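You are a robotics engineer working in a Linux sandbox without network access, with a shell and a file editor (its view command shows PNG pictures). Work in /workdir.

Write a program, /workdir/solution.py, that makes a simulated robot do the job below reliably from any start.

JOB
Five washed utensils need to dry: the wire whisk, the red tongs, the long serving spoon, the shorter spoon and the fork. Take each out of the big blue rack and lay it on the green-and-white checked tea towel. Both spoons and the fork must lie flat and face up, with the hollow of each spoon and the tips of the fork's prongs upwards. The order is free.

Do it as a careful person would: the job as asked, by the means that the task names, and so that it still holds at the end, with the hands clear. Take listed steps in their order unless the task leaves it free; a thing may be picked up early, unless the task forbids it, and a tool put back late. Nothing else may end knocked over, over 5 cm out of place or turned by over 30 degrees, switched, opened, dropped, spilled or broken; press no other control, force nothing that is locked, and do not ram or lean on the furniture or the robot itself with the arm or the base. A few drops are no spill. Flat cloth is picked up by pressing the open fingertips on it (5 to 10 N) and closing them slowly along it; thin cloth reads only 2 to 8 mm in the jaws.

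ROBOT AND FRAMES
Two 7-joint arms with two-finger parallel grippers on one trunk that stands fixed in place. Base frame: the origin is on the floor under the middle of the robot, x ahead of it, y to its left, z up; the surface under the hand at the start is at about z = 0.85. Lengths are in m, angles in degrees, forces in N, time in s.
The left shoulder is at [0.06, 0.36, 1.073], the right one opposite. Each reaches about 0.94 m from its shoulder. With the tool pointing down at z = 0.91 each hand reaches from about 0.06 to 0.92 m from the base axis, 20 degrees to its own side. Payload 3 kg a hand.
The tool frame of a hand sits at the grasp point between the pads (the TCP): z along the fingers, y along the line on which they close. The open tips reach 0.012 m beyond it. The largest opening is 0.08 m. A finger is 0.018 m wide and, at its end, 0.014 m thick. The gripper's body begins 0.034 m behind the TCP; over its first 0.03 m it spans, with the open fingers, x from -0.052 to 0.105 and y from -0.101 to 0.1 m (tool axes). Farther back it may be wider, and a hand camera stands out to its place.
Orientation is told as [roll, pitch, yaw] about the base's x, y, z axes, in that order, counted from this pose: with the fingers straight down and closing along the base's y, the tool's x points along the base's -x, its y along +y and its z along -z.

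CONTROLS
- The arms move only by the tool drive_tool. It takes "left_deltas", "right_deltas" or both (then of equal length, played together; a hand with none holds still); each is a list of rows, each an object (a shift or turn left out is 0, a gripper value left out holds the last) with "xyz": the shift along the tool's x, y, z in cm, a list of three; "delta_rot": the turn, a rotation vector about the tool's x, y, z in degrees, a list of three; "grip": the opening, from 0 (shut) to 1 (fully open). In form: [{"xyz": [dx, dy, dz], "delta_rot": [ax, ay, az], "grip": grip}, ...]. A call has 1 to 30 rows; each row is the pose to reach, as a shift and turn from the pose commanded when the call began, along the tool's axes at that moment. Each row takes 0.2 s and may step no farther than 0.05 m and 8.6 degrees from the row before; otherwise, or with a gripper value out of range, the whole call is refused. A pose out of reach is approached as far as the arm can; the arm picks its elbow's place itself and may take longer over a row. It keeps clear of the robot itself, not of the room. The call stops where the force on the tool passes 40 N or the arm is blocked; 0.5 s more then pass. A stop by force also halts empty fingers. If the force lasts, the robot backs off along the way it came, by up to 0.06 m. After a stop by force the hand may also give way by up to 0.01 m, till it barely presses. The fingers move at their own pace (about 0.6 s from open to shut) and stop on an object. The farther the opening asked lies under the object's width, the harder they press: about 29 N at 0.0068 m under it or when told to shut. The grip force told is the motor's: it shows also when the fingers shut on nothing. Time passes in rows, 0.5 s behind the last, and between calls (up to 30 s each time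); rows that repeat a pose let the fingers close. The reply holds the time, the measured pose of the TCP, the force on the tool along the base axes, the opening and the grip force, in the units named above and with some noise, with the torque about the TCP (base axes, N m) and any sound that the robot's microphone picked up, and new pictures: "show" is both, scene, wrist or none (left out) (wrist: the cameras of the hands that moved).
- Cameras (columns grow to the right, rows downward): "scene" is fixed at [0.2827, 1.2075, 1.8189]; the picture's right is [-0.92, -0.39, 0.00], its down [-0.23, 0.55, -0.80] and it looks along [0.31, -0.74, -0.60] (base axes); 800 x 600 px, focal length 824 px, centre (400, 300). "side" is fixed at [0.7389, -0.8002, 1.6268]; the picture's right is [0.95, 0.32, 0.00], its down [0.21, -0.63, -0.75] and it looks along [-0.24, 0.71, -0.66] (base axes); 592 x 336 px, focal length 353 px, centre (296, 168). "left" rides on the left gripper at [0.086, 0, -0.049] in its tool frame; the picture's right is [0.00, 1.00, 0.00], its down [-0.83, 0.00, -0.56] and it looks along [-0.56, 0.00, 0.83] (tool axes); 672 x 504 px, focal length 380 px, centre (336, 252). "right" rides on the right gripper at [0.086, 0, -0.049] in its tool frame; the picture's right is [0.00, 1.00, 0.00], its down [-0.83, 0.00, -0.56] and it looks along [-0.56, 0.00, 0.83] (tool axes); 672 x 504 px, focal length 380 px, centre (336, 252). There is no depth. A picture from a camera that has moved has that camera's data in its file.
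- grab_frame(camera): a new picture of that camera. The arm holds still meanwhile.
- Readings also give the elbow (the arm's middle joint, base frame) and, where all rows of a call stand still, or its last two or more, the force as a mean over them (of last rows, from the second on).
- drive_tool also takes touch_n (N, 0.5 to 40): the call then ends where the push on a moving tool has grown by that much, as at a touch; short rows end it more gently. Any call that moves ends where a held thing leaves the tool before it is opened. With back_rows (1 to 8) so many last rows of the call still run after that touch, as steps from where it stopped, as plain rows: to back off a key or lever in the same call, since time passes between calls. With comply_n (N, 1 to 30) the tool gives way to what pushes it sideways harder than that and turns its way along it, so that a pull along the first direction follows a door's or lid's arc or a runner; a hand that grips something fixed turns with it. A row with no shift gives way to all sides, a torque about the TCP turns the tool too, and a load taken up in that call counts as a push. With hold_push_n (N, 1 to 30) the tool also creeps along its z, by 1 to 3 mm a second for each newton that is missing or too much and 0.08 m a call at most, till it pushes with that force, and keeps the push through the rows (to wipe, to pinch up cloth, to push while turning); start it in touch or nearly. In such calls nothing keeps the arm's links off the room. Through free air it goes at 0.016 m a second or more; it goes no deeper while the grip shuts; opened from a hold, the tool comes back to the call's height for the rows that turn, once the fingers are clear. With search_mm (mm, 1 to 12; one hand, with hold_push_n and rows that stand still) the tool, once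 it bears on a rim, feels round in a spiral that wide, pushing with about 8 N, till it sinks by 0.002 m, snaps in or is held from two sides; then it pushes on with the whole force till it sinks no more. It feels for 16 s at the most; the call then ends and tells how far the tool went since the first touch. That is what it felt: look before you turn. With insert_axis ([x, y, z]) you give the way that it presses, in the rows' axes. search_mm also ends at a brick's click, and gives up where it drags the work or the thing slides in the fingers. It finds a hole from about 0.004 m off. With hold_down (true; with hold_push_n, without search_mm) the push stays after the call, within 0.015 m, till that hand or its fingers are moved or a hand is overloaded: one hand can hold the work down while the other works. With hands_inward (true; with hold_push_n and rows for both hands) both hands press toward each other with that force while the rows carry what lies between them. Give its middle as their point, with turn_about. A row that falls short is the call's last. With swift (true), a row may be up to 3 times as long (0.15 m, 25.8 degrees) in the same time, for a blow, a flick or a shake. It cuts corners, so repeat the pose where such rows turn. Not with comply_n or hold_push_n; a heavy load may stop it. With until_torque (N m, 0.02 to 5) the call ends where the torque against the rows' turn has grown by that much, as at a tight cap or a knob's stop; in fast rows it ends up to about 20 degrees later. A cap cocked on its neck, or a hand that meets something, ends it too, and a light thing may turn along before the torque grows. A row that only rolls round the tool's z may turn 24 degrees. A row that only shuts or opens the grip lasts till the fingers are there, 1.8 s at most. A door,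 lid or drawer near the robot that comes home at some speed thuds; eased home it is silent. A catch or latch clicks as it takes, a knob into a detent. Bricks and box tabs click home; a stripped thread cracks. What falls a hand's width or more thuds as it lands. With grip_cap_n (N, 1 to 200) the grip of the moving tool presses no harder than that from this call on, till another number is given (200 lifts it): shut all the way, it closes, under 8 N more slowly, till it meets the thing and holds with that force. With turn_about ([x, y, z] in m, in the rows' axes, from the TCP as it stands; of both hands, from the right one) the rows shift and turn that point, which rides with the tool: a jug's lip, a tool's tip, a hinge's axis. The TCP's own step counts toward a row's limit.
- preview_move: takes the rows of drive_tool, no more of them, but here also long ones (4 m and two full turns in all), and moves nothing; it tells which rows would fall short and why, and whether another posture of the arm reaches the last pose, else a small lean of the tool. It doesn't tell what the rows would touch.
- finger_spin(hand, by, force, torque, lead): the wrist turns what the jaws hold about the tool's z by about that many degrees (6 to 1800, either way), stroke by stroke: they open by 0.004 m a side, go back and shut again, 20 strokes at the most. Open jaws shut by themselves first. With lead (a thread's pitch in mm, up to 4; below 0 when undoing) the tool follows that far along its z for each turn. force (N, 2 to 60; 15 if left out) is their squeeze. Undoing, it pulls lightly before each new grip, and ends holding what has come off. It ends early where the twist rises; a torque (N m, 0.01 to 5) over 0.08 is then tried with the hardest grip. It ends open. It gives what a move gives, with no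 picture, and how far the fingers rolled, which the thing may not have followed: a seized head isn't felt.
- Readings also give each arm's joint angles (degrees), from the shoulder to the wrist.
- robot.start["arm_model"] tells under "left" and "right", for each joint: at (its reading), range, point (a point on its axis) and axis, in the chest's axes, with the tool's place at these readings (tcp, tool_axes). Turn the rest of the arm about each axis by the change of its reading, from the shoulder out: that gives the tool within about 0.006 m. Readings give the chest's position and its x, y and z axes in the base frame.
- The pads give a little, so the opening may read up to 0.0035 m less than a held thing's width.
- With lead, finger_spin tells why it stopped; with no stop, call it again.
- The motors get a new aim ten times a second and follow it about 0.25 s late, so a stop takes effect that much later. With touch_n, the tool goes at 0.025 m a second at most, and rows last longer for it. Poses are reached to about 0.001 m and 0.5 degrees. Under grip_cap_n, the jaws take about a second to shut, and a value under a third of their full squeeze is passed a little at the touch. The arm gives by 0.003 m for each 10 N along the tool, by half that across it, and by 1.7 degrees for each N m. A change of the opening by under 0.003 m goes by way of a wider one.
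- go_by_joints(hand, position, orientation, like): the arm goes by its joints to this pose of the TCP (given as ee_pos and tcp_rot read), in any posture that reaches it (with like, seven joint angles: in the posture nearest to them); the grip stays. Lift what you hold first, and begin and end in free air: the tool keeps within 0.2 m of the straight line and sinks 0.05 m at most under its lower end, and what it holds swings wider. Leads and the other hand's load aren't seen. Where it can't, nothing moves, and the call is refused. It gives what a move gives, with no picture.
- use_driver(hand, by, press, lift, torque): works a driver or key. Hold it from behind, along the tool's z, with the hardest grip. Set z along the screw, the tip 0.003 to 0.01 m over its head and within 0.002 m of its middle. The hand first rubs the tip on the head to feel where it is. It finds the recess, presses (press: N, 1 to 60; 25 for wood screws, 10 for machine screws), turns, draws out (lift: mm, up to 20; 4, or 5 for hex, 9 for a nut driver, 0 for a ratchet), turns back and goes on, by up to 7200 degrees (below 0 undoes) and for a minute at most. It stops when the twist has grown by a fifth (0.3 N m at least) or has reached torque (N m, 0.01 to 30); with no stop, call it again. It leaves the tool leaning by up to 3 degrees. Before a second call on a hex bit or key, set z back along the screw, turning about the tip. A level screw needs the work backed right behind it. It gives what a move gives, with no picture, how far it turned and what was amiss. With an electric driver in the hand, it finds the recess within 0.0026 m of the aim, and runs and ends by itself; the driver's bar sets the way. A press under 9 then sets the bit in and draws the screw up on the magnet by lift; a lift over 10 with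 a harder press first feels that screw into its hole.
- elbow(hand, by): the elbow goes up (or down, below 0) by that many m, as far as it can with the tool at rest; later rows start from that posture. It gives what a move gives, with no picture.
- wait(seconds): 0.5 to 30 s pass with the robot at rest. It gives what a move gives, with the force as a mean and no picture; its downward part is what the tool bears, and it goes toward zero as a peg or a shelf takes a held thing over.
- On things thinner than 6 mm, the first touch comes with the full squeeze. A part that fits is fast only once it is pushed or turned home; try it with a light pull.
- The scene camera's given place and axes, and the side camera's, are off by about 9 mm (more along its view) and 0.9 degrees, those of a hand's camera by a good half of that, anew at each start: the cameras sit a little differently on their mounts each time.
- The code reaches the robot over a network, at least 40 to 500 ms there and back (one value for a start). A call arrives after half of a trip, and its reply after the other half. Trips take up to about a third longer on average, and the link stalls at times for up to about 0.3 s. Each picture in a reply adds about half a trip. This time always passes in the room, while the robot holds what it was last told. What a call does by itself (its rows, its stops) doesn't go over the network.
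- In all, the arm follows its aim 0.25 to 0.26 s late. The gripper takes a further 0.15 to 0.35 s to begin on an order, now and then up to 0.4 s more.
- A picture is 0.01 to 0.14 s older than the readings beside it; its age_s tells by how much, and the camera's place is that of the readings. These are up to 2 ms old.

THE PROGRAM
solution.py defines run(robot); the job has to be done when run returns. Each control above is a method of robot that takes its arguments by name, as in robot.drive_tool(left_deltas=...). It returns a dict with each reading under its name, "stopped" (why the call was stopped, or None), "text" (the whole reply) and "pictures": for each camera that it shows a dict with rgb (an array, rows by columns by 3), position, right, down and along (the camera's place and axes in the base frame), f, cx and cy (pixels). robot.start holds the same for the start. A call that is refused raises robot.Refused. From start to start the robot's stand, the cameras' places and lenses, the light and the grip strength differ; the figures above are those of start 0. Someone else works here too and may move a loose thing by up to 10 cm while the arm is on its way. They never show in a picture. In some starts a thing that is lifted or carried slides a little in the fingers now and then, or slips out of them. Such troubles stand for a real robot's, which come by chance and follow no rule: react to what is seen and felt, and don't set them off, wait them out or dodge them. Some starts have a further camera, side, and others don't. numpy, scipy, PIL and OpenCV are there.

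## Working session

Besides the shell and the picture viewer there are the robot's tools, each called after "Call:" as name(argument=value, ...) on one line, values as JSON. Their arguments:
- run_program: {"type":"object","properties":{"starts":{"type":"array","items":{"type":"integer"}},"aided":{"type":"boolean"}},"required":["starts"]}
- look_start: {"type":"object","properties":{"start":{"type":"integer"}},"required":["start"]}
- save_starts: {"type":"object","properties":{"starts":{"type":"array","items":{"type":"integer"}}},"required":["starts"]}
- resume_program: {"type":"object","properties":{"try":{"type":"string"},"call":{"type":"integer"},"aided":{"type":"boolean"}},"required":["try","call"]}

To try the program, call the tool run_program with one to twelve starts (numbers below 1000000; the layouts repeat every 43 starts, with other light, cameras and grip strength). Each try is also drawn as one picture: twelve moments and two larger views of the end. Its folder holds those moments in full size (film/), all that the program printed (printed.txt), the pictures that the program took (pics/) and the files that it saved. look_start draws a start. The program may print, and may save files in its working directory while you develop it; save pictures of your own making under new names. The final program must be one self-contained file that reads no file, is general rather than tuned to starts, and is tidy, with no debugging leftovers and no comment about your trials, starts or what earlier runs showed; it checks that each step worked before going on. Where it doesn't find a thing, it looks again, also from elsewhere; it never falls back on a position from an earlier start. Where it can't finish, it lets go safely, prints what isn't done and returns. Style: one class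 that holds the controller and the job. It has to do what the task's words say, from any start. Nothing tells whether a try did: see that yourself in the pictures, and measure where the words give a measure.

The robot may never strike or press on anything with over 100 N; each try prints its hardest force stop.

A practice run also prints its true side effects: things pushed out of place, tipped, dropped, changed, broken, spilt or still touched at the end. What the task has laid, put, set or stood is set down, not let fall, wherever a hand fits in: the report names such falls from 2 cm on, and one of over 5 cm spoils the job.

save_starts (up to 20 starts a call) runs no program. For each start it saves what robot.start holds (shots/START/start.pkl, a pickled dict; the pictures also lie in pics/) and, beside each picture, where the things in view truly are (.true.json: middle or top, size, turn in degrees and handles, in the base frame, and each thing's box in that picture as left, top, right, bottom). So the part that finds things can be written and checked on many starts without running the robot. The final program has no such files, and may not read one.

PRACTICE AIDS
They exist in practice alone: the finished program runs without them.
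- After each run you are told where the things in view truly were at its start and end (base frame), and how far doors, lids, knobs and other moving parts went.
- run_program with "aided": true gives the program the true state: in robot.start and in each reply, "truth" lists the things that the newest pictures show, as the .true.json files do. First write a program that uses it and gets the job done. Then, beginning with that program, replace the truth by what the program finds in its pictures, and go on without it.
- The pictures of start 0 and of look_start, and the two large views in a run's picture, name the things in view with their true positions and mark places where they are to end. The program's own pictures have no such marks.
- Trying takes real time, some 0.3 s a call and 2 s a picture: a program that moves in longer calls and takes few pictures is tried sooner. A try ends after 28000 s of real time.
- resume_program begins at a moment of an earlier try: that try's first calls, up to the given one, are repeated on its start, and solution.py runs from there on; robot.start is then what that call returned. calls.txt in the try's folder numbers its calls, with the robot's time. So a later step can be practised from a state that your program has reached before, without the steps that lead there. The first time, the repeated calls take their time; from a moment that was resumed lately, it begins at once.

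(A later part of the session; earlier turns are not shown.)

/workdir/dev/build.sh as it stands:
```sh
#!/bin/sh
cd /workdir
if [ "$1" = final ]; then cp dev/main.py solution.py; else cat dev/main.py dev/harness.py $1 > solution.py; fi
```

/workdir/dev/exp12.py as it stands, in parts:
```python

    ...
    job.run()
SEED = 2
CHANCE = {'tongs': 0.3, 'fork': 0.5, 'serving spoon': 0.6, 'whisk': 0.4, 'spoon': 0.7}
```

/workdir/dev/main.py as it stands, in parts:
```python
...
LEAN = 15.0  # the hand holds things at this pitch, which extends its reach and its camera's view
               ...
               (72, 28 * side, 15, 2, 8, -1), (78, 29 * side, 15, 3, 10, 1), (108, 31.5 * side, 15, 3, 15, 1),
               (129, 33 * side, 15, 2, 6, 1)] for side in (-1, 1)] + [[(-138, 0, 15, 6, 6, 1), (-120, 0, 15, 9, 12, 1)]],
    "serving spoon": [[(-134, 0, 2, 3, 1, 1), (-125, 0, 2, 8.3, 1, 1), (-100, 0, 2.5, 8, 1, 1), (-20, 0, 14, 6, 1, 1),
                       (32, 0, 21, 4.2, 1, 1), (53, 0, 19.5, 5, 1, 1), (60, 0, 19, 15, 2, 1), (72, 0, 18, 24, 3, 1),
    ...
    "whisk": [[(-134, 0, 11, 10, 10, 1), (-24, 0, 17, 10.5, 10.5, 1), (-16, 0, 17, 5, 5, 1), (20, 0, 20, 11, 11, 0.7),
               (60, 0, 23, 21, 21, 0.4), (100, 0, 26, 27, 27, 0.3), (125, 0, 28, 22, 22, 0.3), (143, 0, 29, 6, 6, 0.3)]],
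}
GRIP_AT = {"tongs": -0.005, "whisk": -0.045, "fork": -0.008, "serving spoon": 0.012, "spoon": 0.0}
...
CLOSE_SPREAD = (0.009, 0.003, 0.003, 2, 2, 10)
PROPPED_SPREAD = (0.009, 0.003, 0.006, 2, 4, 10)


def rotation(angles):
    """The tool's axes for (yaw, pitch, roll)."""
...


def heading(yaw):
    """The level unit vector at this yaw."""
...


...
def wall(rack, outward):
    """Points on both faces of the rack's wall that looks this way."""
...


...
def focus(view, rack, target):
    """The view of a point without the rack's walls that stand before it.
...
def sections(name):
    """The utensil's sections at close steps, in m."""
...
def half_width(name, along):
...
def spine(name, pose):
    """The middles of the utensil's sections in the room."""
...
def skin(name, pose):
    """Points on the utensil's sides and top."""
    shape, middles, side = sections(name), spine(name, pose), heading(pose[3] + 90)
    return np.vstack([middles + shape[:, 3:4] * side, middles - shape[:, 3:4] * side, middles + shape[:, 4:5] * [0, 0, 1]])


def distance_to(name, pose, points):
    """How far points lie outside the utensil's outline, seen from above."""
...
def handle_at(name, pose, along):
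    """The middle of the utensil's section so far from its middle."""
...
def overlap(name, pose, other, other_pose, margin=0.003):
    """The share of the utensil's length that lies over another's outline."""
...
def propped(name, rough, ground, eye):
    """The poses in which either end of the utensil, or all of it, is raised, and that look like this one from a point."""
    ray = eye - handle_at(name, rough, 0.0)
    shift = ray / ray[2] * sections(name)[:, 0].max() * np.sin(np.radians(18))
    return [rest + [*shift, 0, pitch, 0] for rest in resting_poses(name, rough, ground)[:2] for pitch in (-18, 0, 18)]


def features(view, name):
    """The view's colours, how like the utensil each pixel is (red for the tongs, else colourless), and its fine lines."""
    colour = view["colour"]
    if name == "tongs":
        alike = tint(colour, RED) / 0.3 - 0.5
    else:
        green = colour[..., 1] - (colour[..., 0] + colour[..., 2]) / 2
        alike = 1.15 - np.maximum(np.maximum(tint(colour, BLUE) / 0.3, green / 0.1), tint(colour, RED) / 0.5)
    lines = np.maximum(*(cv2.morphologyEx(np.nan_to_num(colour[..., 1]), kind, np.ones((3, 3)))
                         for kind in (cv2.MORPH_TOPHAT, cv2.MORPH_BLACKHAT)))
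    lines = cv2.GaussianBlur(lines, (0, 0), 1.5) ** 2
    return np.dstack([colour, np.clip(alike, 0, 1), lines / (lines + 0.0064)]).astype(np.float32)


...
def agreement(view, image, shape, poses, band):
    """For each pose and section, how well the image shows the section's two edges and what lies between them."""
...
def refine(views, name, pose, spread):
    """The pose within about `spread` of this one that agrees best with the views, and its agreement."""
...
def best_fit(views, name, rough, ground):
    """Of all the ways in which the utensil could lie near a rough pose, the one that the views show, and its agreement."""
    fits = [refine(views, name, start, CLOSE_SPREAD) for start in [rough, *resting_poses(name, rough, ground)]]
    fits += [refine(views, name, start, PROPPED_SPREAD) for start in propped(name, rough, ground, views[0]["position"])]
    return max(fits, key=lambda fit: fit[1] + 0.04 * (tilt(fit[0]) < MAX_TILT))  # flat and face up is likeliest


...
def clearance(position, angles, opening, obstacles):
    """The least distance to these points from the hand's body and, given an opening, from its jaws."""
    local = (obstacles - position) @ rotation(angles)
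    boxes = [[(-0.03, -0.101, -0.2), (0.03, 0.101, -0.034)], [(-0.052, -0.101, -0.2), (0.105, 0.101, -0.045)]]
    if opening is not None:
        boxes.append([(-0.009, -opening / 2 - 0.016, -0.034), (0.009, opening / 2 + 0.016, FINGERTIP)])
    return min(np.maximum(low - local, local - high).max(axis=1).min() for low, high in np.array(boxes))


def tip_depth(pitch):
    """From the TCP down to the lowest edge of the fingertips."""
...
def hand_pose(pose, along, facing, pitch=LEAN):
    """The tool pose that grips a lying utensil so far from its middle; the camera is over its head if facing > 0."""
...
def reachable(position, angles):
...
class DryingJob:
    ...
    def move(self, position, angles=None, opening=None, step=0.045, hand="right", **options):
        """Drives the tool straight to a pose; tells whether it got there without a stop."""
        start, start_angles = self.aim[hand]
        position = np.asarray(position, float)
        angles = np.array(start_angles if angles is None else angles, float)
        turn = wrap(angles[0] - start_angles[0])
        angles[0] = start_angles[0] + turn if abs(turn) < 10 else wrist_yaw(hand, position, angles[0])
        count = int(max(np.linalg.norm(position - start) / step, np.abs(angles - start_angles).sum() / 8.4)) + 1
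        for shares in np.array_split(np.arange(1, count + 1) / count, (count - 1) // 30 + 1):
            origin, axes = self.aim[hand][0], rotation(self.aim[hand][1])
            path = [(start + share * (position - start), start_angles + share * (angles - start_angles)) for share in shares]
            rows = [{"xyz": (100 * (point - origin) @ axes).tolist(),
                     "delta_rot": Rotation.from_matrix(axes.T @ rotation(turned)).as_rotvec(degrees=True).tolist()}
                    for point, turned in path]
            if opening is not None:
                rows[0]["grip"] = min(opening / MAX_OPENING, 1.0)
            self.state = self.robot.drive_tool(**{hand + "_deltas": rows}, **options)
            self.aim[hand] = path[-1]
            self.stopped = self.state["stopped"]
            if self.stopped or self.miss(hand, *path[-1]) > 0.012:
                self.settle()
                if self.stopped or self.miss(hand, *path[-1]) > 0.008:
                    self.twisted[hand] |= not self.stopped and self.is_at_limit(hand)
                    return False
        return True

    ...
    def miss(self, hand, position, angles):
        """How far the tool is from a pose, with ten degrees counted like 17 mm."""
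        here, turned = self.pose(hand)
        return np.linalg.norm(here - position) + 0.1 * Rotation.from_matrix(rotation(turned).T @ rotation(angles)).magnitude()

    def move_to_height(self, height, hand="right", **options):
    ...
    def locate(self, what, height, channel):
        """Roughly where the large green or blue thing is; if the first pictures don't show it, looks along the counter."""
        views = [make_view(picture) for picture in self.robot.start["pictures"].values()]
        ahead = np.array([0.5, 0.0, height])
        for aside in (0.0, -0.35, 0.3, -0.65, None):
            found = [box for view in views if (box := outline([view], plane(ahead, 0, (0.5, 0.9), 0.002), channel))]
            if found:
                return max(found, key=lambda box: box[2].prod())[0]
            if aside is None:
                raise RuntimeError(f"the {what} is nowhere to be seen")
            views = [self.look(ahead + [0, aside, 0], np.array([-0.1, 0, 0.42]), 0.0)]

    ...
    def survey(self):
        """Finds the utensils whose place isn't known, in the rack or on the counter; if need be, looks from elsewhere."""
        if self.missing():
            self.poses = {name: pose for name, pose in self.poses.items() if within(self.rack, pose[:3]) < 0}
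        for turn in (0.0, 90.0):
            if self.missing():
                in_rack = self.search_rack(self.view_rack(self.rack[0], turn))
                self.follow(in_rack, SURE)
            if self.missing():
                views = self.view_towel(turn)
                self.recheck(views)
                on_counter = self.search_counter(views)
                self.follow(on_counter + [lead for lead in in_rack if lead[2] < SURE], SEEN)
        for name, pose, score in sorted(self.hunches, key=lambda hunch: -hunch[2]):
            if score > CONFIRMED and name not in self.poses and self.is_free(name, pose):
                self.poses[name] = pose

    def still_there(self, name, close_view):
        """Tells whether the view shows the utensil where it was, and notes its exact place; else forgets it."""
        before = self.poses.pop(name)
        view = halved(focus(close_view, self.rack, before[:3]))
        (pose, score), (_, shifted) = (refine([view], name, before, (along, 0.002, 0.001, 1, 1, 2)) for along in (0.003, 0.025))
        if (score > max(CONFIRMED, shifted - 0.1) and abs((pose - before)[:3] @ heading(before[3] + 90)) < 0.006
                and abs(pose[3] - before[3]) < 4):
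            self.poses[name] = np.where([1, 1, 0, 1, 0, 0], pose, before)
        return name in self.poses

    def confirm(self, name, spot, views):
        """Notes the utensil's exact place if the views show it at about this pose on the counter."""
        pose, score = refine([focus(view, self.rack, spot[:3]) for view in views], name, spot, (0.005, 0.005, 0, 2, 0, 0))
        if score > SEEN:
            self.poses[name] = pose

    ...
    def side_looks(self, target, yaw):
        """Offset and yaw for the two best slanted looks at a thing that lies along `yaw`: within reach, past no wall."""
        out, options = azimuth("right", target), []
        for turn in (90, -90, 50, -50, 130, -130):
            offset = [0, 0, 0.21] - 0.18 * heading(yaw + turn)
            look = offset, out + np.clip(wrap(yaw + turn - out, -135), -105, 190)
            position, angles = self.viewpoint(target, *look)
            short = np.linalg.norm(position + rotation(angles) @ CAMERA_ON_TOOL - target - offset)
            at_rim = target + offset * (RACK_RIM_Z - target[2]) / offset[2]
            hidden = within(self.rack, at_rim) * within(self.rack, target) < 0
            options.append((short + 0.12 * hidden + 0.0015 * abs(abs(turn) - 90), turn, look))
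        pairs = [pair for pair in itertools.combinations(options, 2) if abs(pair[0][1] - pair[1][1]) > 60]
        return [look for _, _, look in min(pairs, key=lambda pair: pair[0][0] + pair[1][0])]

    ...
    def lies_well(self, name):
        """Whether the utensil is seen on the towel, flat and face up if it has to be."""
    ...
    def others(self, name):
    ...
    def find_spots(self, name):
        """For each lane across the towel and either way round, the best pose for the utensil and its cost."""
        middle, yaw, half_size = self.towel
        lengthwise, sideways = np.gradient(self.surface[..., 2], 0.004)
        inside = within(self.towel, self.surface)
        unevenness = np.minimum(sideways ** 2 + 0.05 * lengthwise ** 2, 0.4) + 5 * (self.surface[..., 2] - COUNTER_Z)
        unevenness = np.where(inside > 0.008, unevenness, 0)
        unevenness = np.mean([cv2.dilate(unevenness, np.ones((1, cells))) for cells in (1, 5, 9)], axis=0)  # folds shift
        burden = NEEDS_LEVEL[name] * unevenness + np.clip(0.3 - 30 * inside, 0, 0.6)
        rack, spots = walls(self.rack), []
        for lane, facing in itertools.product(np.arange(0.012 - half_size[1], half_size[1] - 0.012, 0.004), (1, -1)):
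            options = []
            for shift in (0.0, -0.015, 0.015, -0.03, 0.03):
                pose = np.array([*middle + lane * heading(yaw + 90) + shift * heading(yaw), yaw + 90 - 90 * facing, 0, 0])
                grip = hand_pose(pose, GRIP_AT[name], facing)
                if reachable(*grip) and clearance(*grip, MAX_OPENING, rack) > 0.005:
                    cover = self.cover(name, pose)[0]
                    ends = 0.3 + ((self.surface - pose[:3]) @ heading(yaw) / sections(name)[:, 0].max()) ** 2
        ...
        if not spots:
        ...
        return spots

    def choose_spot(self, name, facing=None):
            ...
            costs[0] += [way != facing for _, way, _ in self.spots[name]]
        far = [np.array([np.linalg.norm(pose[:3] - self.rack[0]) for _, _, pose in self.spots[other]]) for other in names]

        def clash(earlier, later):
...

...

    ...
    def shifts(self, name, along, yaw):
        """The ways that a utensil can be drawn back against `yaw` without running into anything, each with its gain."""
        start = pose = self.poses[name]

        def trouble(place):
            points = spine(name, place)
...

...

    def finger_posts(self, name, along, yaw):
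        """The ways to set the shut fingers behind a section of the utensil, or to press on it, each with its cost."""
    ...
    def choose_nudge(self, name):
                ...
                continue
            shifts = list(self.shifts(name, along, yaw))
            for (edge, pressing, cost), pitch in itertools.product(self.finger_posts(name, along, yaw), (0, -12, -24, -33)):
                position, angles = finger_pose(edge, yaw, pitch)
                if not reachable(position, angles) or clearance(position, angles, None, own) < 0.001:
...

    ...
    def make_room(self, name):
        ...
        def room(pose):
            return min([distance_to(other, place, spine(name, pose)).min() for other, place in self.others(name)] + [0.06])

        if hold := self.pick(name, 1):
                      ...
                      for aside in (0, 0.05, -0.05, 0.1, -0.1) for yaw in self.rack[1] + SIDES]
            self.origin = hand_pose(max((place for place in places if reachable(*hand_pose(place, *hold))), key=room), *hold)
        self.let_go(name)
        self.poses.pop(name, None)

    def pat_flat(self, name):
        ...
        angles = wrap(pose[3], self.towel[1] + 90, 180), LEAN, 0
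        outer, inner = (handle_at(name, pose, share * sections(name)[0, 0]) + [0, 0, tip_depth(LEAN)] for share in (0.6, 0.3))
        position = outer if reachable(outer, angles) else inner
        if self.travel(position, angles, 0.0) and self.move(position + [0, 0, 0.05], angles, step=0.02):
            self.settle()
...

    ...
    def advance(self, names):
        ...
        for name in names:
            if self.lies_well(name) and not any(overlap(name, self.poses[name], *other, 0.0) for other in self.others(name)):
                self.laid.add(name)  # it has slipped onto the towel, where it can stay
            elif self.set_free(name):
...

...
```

```bash
cd /workdir; python3 - <<'E'
p='dev/main.py'; s=open(p).read()
def rep(a,b):
    global s
    assert s.count(a)==1,(s.count(a),a); s=s.replace(a,b)
rep('''(129, 33 * side, 15, 2, 6, 1)] for side in (-1, 1)] + [[(-138, 0, 15, 6, 6, 1), (-120, 0, 15, 9, 12, 1)]],''',
'''(129, 33 * side, 15, 2, 6, 1)] for side in (-1, 1)]
    + [[(-138, 0, 15, 6, 6, 1), (-120, 0, 15, 9, 12, 1)]],''')
rep('''(125, 0, 28, 22, 22, 0.3), (143, 0, 29, 6, 6, 0.3)]],''','''(125, 0, 28, 22, 22, 0.3),
               (143, 0, 29, 6, 6, 0.3)]],''')
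rep('''    shape, middles, side = sections(name), spine(name, pose), heading(pose[3] + 90)
    return np.vstack([middles + shape[:, 3:4] * side, middles - shape[:, 3:4] * side, middles + shape[:, 4:5] * [0, 0, 1]])
''','''    middles, aside = spine(name, pose), sections(name)[:, 3:4] * heading(pose[3] + 90)
    return np.vstack([middles + aside, middles - aside, middles + sections(name)[:, 4:5] * [0, 0, 1]])
''')
rep('"""The poses in which either end of the utensil, or all of it, is raised, and that look like this one from a point."""',
    '"""The poses with either end of the utensil, or all of it, raised that look like this one from a point."""')
rep('''"""The view's colours, how like the utensil each pixel is (red for the tongs, else colourless), and its fine lines."""''',
    '''"""The view's colours, how like the utensil each pixel is (red for tongs, else colourless), and fine lines."""''')
rep('"""Of all the ways in which the utensil could lie near a rough pose, the one that the views show, and its agreement."""',
    '"""Of the ways that the utensil could lie near a rough pose, the one that the views show, and its agreement."""')
rep('''            path = [(start + share * (position - start), start_angles + share * (angles - start_angles)) for share in shares]
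''','''            path = [(start + share * (position - start), start_angles + share * (angles - start_angles))
                    for share in shares]
''')
rep('''        return np.linalg.norm(here - position) + 0.1 * Rotation.from_matrix(rotation(turned).T @ rotation(angles)).magnitude()
''','''        turn = Rotation.from_matrix(rotation(turned).T @ rotation(angles))
        return np.linalg.norm(here - position) + 0.1 * turn.magnitude()
''')
rep('''"""Roughly where the large green or blue thing is; if the first pictures don't show it, looks along the counter."""''',
    '''"""Roughly where the large green or blue thing is; if no first picture shows it, looks along the counter."""''')
rep('''"""Finds the utensils whose place isn't known, in the rack or on the counter; if need be, looks from elsewhere."""''',
    '''"""Finds the missing utensils, in the rack or on the counter; if need be, looks again from elsewhere."""''')
rep('''        (pose, score), (_, shifted) = (refine([view], name, before, (along, 0.002, 0.001, 1, 1, 2)) for along in (0.003, 0.025))
''','''        pose, score = refine([view], name, before, (0.003, 0.002, 0.001, 1, 1, 2))
        _, shifted = refine([view], name, before, (0.025, 0.002, 0.001, 1, 1, 2))
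''')
rep('''        pose, score = refine([focus(view, self.rack, spot[:3]) for view in views], name, spot, (0.005, 0.005, 0, 2, 0, 0))
''','''        pose, score = refine([focus(view, self.rack, spot[:3]) for view in views], name, spot, LAID_SPREAD)
''')
rep('''PROPPED_SPREAD = (0.009, 0.003, 0.006, 2, 4, 10)
''','''PROPPED_SPREAD = (0.009, 0.003, 0.006, 2, 4, 10)
LAID_SPREAD = (0.005, 0.005, 0, 2, 0, 0)
''')
rep('"""Offset and yaw for the two best slanted looks at a thing that lies along `yaw`: within reach, past no wall."""',
    '"""Offset and yaw of the two best slanted looks at a thing lying along `yaw`: within reach, past no wall."""')
rep('''        unevenness = np.mean([cv2.dilate(unevenness, np.ones((1, cells))) for cells in (1, 5, 9)], axis=0)  # folds shift
''','''        # Folds shift, so it is best to keep some way from them.
        unevenness = np.mean([cv2.dilate(unevenness, np.ones((1, cells))) for cells in (1, 5, 9)], axis=0)
''')
rep('''                pose = np.array([*middle + lane * heading(yaw + 90) + shift * heading(yaw), yaw + 90 - 90 * facing, 0, 0])
''','''                place = middle + lane * heading(yaw + 90) + shift * heading(yaw)
                pose = np.array([*place, yaw + 90 - 90 * facing, 0, 0])
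''')
rep('''        far = [np.array([np.linalg.norm(pose[:3] - self.rack[0]) for _, _, pose in self.spots[other]]) for other in names]
''','''        far = [np.linalg.norm([pose[:3] - self.rack[0] for _, _, pose in self.spots[other]], axis=1) for other in names]
''')
rep('''        pose = self.poses[name]
        handle, width, skew = handle_at(name, pose, along), half_width(name, along), abs(heading(yaw) @ heading(pose[3]))
''','''        pose, width = self.poses[name], half_width(name, along)
        handle, skew = handle_at(name, pose, along), abs(heading(yaw) @ heading(pose[3]))
''')
rep('''            shifts = list(self.shifts(name, along, yaw))
            for (edge, pressing, cost), pitch in itertools.product(self.finger_posts(name, along, yaw), (0, -12, -24, -33)):
''','''            shifts, posts = list(self.shifts(name, along, yaw)), self.finger_posts(name, along, yaw)
            for (edge, pressing, cost), pitch in itertools.product(posts, (0, -12, -24, -33)):
''')
rep('''            return min([distance_to(other, place, spine(name, pose)).min() for other, place in self.others(name)] + [0.06])
''','''            return min([distance_to(*other, spine(name, pose)).min() for other in self.others(name)] + [0.06])
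''')
rep('''            self.origin = hand_pose(max((place for place in places if reachable(*hand_pose(place, *hold))), key=room), *hold)
''','''            freest = max((place for place in places if reachable(*hand_pose(place, *hold))), key=room)
            self.origin = hand_pose(freest, *hold)
''')
rep('''        outer, inner = (handle_at(name, pose, share * sections(name)[0, 0]) + [0, 0, tip_depth(LEAN)] for share in (0.6, 0.3))
''','''        outer, inner = (handle_at(name, pose, share * sections(name)[0, 0]) + [0, 0, tip_depth(LEAN)]
                        for share in (0.6, 0.3))
''')
rep('''            if self.lies_well(name) and not any(overlap(name, self.poses[name], *other, 0.0) for other in self.others(name)):
''','''            apart = not any(overlap(name, self.poses[name], *other, 0.0) for other in self.others(name))
            if apart and self.lies_well(name):
''')
rep('''    local = (obstacles - position) @ rotation(angles)
    boxes = [[(-0.03, -0.101, -0.2), (0.03, 0.101, -0.034)], [(-0.052, -0.101, -0.2), (0.105, 0.101, -0.045)]]
''','''    local = (obstacles - position) @ rotation(angles)
    boxes = [[(-0.03, -0.101, -0.2), (0.03, 0.101, -0.034)],  # the gripper, in the tool's axes
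             [(-0.052, -0.101, -0.2), (0.105, 0.101, -0.045)]]  # the camera and its bracket
''')
open(p,'w').write(s)
E
awk 'length>120{print FNR": "$0}' dev/main.py
python3 - <<'E'
import ast,re
s=open('/workdir/dev/main.py').read(); t=ast.parse(s)
names=[n.name for n in ast.walk(t) if isinstance(n,ast.FunctionDef)]+[x.id for n in t.body if isinstance(n,ast.Assign) for tg in n.targets for x in ast.walk(tg) if isinstance(x,ast.Name)]
print('unused',[n for n in names if len(re.findall(r'\b'+n+r'\b',s))<2])
import builtins,symtable
def walk(tb):
    for c in tb.get_children():
        for sy in c.get_symbols():
            if sy.is_global() and sy.get_name() not in G and not hasattr(builtins,sy.get_name()): print('undefined',sy.get_name(),c.get_name())
            if c.get_type()=='function' and sy.is_local() and sy.is_assigned() and not sy.is_referenced() and sy.get_name()!='_' and not any(sy.get_name() in [q.get_name() for q in k.get_symbols()] for k in c.get_children()): print('unused local',sy.get_name(),c.get_name())
        walk(c)
tb=symtable.symtable(s,'m','exec'); G={x.get_name() for x in tb.get_symbols()}; walk(tb)
E
cp dev/main.py dev/main_v12.py; sed -i 's/^SEED = 2/SEED = 3/' dev/exp12.py; sh dev/build.sh dev/exp12.py
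```

```text
unused ['__init__']
unused local along sections
unused local shift propped
unused local band refine
unused local a clash
unused local least grip_slides
unused local most grip_slides
unused local origin move
unused local axes move
unused local slack picture
unused local side picture
unused local out map_towel
unused local guesses candidates
unused local ground candidates
unused local taken choose_spot
unused local with_hand genexpr
unused local grip blockers
unused local gap blockers
unused local floor make_room
```

```bash
cd /workdir; ls; wc -l solution.py dev/main.py; tail -60 solution.py
```

```text
dev
pics
runs
shots
solution.py
start0
  1481 solution.py
  1386 dev/main.py
  2867 total
def _wrap(owner, name):
    fn = getattr(owner, name) if owner else globals()[name]
    def inner(*a, **k):
        t = _time.process_time()
        try: out = fn(*a, **k)
        except Exception: log(_tb.format_exc()); raise
        extra = ''
        if owner: extra = f'z={a[0].pose()[0][2]:.4f} w={a[0].opening():.4f}'
        if name == 'map_towel': extra = _short(a[0].towel) + _short(a[0].mount * 1000)
        if name == 'search': res = out; out = {k: (p, v) for k, p, v in res}; extra = ' '.join(f'{k}:{v[1]:.2f}' for k, v in out.items()); _R[0].notes.append((len(_R[0].calls), name, {}, out)); log(name, extra, '|', _short({k: v[0] for k, v in out.items()})); return res
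        if name == 'examine': t = _R[0].truth.get(a[1], {}); log('examine', a[1], f"{out[1]:.2f} tilt {tilt(out[0]):.0f}/{t.get('tilt')}", 'FALSE' if t and np.linalg.norm(out[0][:2] - t['centre'][:2]) > 0.025 else '', '|', _short(a[2]), _short(out[0])); return out
        if name == 'find_rack': extra = _short(a[0].rack)
        if name in ('inspect', 'glance'): extra = 'LOST' if a[1] not in a[0].poses else 'done' if a[0].is_done(a[1]) else 'waiting'
        log(name, _short([x for x in a if isinstance(x, (str, int, float))]), '->', _short(out), extra, f'{_time.process_time() - t:.1f}s')
        _R[0].notes.append((len(_R[0].calls), name, {k: v for k, v in vars(a[0]).items() if k in ('mount', 'rack', 'towel')} if owner else {}, dict(a[0].poses) if owner else {}))
        return out
    setattr(owner, name, inner) if owner else globals().__setitem__(name, inner)
for _n in 'map_towel find_rack choose_spot pick set_down inspect examine search glance turn_over nudge choose_nudge make_room relax work'.split():
    if hasattr(DryingJob, _n): _wrap(DryingJob, _n)
_refine = refine
def refine(views, name, pose, spread, *a, **k):
    out = _refine(views, name, pose, spread, *a, **k)
    import sys
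    if sys._getframe(1).f_code.co_name in ('still_there', 'examine', 'glance') or sys._getframe(2).f_code.co_name in ('still_there', 'examine', 'glance'):
        t = _R[0].truth.get(name)
        log('  fit', name, _short(out), *(['true', t['centre'], t['yaw'], t['tilt']] if t else []))
    return out
_run = run
def run(robot):
    rec = _R[0] = _Rec(robot); t0 = _time.process_time()
    try: _run(rec)
    except Exception: log(_tb.format_exc()); raise
    finally:
        log('END', 'clock', [o['clock'] for _, _, o in rec.calls if 'clock' in o][-1], 'cpu', round(_time.process_time() - t0), {n: rec.truth[n]['tilt'] for n in SHAPES if n in rec.truth})
        for _, _, out in rec.calls:
            for p in (out.get('pictures') or {}).values():
                p['jpg'] = cv2.imencode('.jpg', p['rgb'], [cv2.IMWRITE_JPEG_QUALITY, 98, cv2.IMWRITE_JPEG_SAMPLING_FACTOR, cv2.IMWRITE_JPEG_SAMPLING_FACTOR_444])[1]; del p['rgb']
        _pk.dump(rec.calls, open('rec.pkl', 'wb')); _pk.dump(rec.notes, open('notes.pkl', 'wb'))

# practice: let utensils fall at a random place on their real way, and let the program recover
def _run(robot):
    LIMIT[0] = 2200
    job = DryingJob(robot); rnd = np.random.default_rng(int(robot.start['right_ee_pos'][0] * 1e4) + SEED); left = [None]; tried = set()
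    take_over = job.take_over; drive = robot.drive_tool
    def taking(name, *a):
        if name not in tried and rnd.random() < CHANCE[name]: left[0] = int(rnd.integers(2, 30)); log('DROP', name, left[0])
        tried.add(name); out = take_over(name, *a); left[0] = None
        return out
    def driving(**kw):
        rows = kw.get('right_deltas')
        if left[0] is not None and rows and 'touch_n' not in kw:
            if left[0] < len(rows):
                kw['right_deltas'] = rows[:left[0]] + [dict(rows[min(left[0] + k, len(rows) - 1)], grip=0.5) for k in range(3)]; left[0] = None
                out = drive(**kw); out['stopped'] = 'dropped on purpose'; return out
            left[0] -= len(rows)
        return drive(**kw)
    job.take_over = taking; robot.drive_tool = driving
    job.run()
SEED = 3
CHANCE = {'tongs': 0.3, 'fork': 0.5, 'serving spoon': 0.6, 'whisk': 0.4, 'spoon': 0.7}
```

Call:
run_program(starts=[3,14,22,26,35,39], aided=true)

```text
start 3: the program ran to its end; ended at 1307 s after 475 calls; force stops 0; side effects: fork was dropped, not set down; serving spoon was dropped, not set down; dessert spoon was dropped, not set down; picture: runs/034_start3/film.png
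truly, at the start (base frame, m): whisk middle [0.68, -0.28, 0.89], turned -90.0 degrees; checked tea towel middle [0.524, 0.2, 0.858]; tongs middle [0.625, -0.275, 0.878], turned -90.0 degrees; serving spoon middle [0.54, -0.28, 0.874], turned -90.0 degrees; spoon middle [0.47, -0.28, 0.872], turned -90.0 degrees; fork middle [0.4, -0.28, 0.874], turned -90.0 degrees; blue cup rack middle [0.54, -0.3, 0.901], turned -90.0 degrees; tumbler middle [0.84, 0.25, 0.896], turned -90.0 degrees; espresso cup middle [0.83, 0.1, 0.878], turned -110.0 degrees; mug middle [0.88, 0.402, 0.897], turned -90.0 degrees; wine glass middle [0.89, -0.01, 0.952], turned -90.0 degrees; milk pan middle [0.68, 0.64, 0.899], turned 90.0 degrees; middle bench drawer middle [0.468, 0.21, 0.713], slid to 0.0 (shut 0.0, open 0.4)
truly, at the end (base frame, m): whisk middle [0.536, 0.059, 0.877], turned -175.0 degrees; checked tea towel middle [0.524, 0.195, 0.857]; tongs middle [0.51, 0.29, 0.867], turned 9.0 degrees; serving spoon middle [0.526, 0.107, 0.863], turned 6.0 degrees; spoon middle [0.474, 0.328, 0.86], turned -178.0 degrees; fork middle [0.464, 0.363, 0.864], turned 4.0 degrees; blue cup rack middle [0.54, -0.3, 0.901], turned -90.0 degrees
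truly, parts that move: middle bench drawer slides from 0 (shut) to 400 (open) mm: 0 at the start, 0 to 0 on the way, 0 at the end; right bench drawer slides from 0 (shut) to 400 (open) mm: 0 at the start, 0 to 0 on the way, 0 at the end
All five utensils lie on the towel.

start 14: the program ran to its end; ended at 1216 s after 507 calls; force stops 0; side effects: serving spoon was dropped, not set down; dessert spoon was dropped, not set down; tongs was dropped, not set down; whisk was dropped, not set down; picture: runs/034_start14/film.png
truly, at the start (base frame, m): whisk middle [0.63, -0.43, 0.89], turned -90.0 degrees; checked tea towel middle [0.474, 0.05, 0.858]; tongs middle [0.575, -0.425, 0.878], turned -90.0 degrees; serving spoon middle [0.49, -0.43, 0.874], turned -90.0 degrees; spoon middle [0.42, -0.43, 0.872], turned -90.0 degrees; fork middle [0.35, -0.43, 0.874], turned -90.0 degrees; blue cup rack middle [0.49, -0.45, 0.901], turned -90.0 degrees; tumbler middle [0.79, 0.1, 0.896], turned -90.0 degrees; espresso cup middle [0.78, -0.05, 0.878], turned -110.0 degrees; mug middle [0.83, 0.252, 0.897], turned -90.0 degrees
truly, at the end (base frame, m): whisk middle [0.466, 0.112, 0.865], turned 4.0 degrees; checked tea towel middle [0.476, 0.043, 0.856]; tongs middle [0.468, 0.064, 0.867], turned 7.0 degrees; serving spoon middle [0.472, -0.046, 0.863], turned 6.0 degrees; spoon middle [0.431, 0.16, 0.86], turned -174.0 degrees; fork middle [0.423, 0.197, 0.863], turned -170.0 degrees; blue cup rack middle [0.491, -0.453, 0.901], turned -90.0 degrees; tea-stained mug middle [0.562, 0.61, 0.897], turned 85.0 degrees
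truly, parts that move: middle bench drawer slides from 0 (shut) to 400 (open) mm: 0 at the start, 0 to 0 on the way, 0 at the end; right bench drawer slides from 0 (shut) to 400 (open) mm: 0 at the start, 0 to 0 on the way, 0 at the end; left bench drawer slides from 0 (shut) to 400 (open) mm: 0 at the start, 0 to 0 on the way, 0 at the end; spray bottle trigger turns from 0 (shut) to 20 (open) degrees: -0 at the start, -0 to -0 on the way, -0 at the end
All five utensils lie on the towel.

start 22: the program ran to its end; ended at 2060 s after 734 calls; force stops 0; side effects: dessert spoon tipped; picture: runs/034_start22/film.png
truly, at the start (base frame, m): whisk middle [0.63, -0.48, 0.89], turned -90.0 degrees; checked tea towel middle [0.474, 0.0, 0.858]; tongs middle [0.575, -0.475, 0.878], turned -90.0 degrees; serving spoon middle [0.49, -0.48, 0.874], turned -90.0 degrees; spoon middle [0.42, -0.48, 0.872], turned -90.0 degrees; fork middle [0.35, -0.48, 0.874], turned -90.0 degrees; blue cup rack middle [0.49, -0.5, 0.901], turned -90.0 degrees
truly, at the end (base frame, m): whisk middle [0.482, -0.13, 0.878], turned 6.0 degrees; checked tea towel middle [0.474, -0.002, 0.856]; tongs middle [0.48, 0.027, 0.867], turned 6.0 degrees; serving spoon middle [0.455, 0.114, 0.862], turned -174.0 degrees; spoon middle [0.573, -0.203, 0.857], turned 159.0 degrees; fork middle [0.466, 0.155, 0.863], turned 6.0 degrees; blue cup rack middle [0.49, -0.5, 0.901], turned -90.0 degrees; tea-stained mug middle [0.562, 0.56, 0.897], turned 85.0 degrees
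truly, parts that move: middle bench drawer slides from 0 (shut) to 400 (open) mm: 0 at the start, 0 to 0 on the way, 0 at the end; right bench drawer slides from 0 (shut) to 400 (open) mm: 0 at the start, 0 to 0 on the way, 0 at the end; left bench drawer slides from 0 (shut) to 400 (open) mm: 0 at the start, 0 to 0 on the way, 0 at the end
Not laid on the towel: spoon

start 26: the program ran to its end; ended at 686 s after 304 calls; force stops 0; side effects: serving spoon was dropped, not set down; picture: runs/034_start26/film.png
truly, at the start (base frame, m): whisk middle [0.58, -0.48, 0.89], turned -90.0 degrees; checked tea towel middle [0.424, 0.0, 0.858]; tongs middle [0.525, -0.475, 0.878], turned -90.0 degrees; serving spoon middle [0.44, -0.48, 0.874], turned -90.0 degrees; spoon middle [0.37, -0.48, 0.872], turned -90.0 degrees; fork middle [0.3, -0.48, 0.874], turned -90.0 degrees; blue cup rack middle [0.44, -0.5, 0.901], turned -90.0 degrees; tumbler middle [0.74, 0.05, 0.896], turned -90.0 degrees
truly, at the end (base frame, m): whisk middle [0.436, -0.142, 0.878], turned -175.0 degrees; checked tea towel middle [0.424, -0.001, 0.855]; tongs middle [0.416, 0.025, 0.867], turned 6.0 degrees; serving spoon middle [0.426, -0.09, 0.862], turned 5.0 degrees; spoon middle [0.378, 0.116, 0.861], turned -177.0 degrees; fork middle [0.372, 0.15, 0.863], turned -174.0 degrees; blue cup rack middle [0.44, -0.5, 0.901], turned -90.0 degrees; tea-stained mug middle [0.512, 0.56, 0.897], turned 85.0 degrees
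truly, parts that move: middle bench drawer slides from 0 (shut) to 400 (open) mm: 0 at the start, 0 to 0 on the way, 0 at the end; right bench drawer slides from 0 (shut) to 400 (open) mm: 0 at the start, 0 to 0 on the way, 0 at the end; left bench drawer slides from 0 (shut) to 400 (open) mm: 0 at the start, 0 to 0 on the way, 0 at the end; spray bottle trigger turns from 0 (shut) to 20 (open) degrees: -0 at the start, -0 to -0 on the way, -0 at the end
All five utensils lie on the towel.

start 35: the program ran to its end; ended at 1704 s after 711 calls; force stops 0; side effects: none; picture: runs/034_start35/film.png
truly, at the start (base frame, m): whisk middle [0.63, -0.43, 0.89], turned -90.0 degrees; checked tea towel middle [0.474, 0.05, 0.858]; tongs middle [0.575, -0.425, 0.878], turned -90.0 degrees; serving spoon middle [0.49, -0.43, 0.874], turned -90.0 degrees; spoon middle [0.42, -0.43, 0.872], turned -90.0 degrees; fork middle [0.35, -0.43, 0.874], turned -90.0 degrees; blue cup rack middle [0.49, -0.45, 0.901], turned -90.0 degrees; tumbler middle [0.79, 0.1, 0.896], turned -90.0 degrees; espresso cup middle [0.78, -0.05, 0.878], turned -110.0 degrees; mug middle [0.83, 0.252, 0.897], turned -90.0 degrees; milk pan middle [0.63, 0.49, 0.899], turned 90.0 degrees; wine glass middle [0.84, -0.16, 0.952], turned -90.0 degrees
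truly, at the end (base frame, m): whisk middle [0.476, -0.06, 0.875], turned 0.0 degrees; checked tea towel middle [0.435, 0.069, 0.86]; tongs middle [0.469, 0.051, 0.88], turned -173.0 degrees; serving spoon middle [0.459, 0.131, 0.869], turned 5.0 degrees; spoon middle [0.446, 0.127, 0.86], turned 179.0 degrees; fork middle [0.452, 0.155, 0.863], turned -180.0 degrees; blue cup rack middle [0.49, -0.45, 0.901], turned -90.0 degrees; tea-stained mug middle [0.562, 0.61, 0.897], turned 85.0 degrees
truly, parts that move: middle bench drawer slides from 0 (shut) to 400 (open) mm: 0 at the start, 0 to 0 on the way, 0 at the end; right bench drawer slides from 0 (shut) to 400 (open) mm: 0 at the start, 0 to 0 on the way, 0 at the end; left bench drawer slides from 0 (shut) to 400 (open) mm: 0 at the start, 0 to 0 on the way, 0 at the end; spray bottle trigger turns from 0 (shut) to 20 (open) degrees: -0 at the start, -0 to -0 on the way, -0 at the end
Not laid on the towel: spoon

start 39: the program ran to its end; ended at 1485 s after 598 calls; force stops 0; side effects: fork was dropped, not set down; serving spoon was dropped, not set down; dessert spoon was dropped, not set down; tongs was dropped, not set down; picture: runs/034_start39/film.png
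truly, at the start (base frame, m): whisk middle [0.58, -0.48, 0.89], turned -90.0 degrees; checked tea towel middle [0.424, 0.0, 0.858]; tongs middle [0.525, -0.475, 0.878], turned -90.0 degrees; serving spoon middle [0.44, -0.48, 0.874], turned -90.0 degrees; spoon middle [0.37, -0.48, 0.872], turned -90.0 degrees; fork middle [0.3, -0.48, 0.874], turned -90.0 degrees; blue cup rack middle [0.44, -0.5, 0.901], turned -90.0 degrees; tumbler middle [0.74, 0.05, 0.896], turned -90.0 degrees; espresso cup middle [0.73, -0.1, 0.878], turned -110.0 degrees; wine glass middle [0.79, -0.21, 0.952], turned -90.0 degrees
truly, at the end (base frame, m): whisk middle [0.43, -0.134, 0.878], turned 5.0 degrees; checked tea towel middle [0.424, -0.004, 0.856]; tongs middle [0.429, -0.005, 0.867], turned 8.0 degrees; serving spoon middle [0.41, 0.115, 0.862], turned -173.0 degrees; spoon middle [0.375, 0.146, 0.861], turned 3.0 degrees; fork middle [0.414, -0.495, 0.874], turned 141.0 degrees; blue cup rack middle [0.44, -0.5, 0.901], turned -90.0 degrees; tea-stained mug middle [0.512, 0.56, 0.897], turned 85.0 degrees
truly, parts that move: middle bench drawer slides from 0 (shut) to 400 (open) mm: 0 at the start, 0 to 0 on the way, 0 at the end; right bench drawer slides from 0 (shut) to 400 (open) mm: 0 at the start, 0 to 0 on the way, 0 at the end; left bench drawer slides from 0 (shut) to 400 (open) mm: 0 at the start, 0 to 0 on the way, 0 at the end
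Not laid on the towel: fork
```

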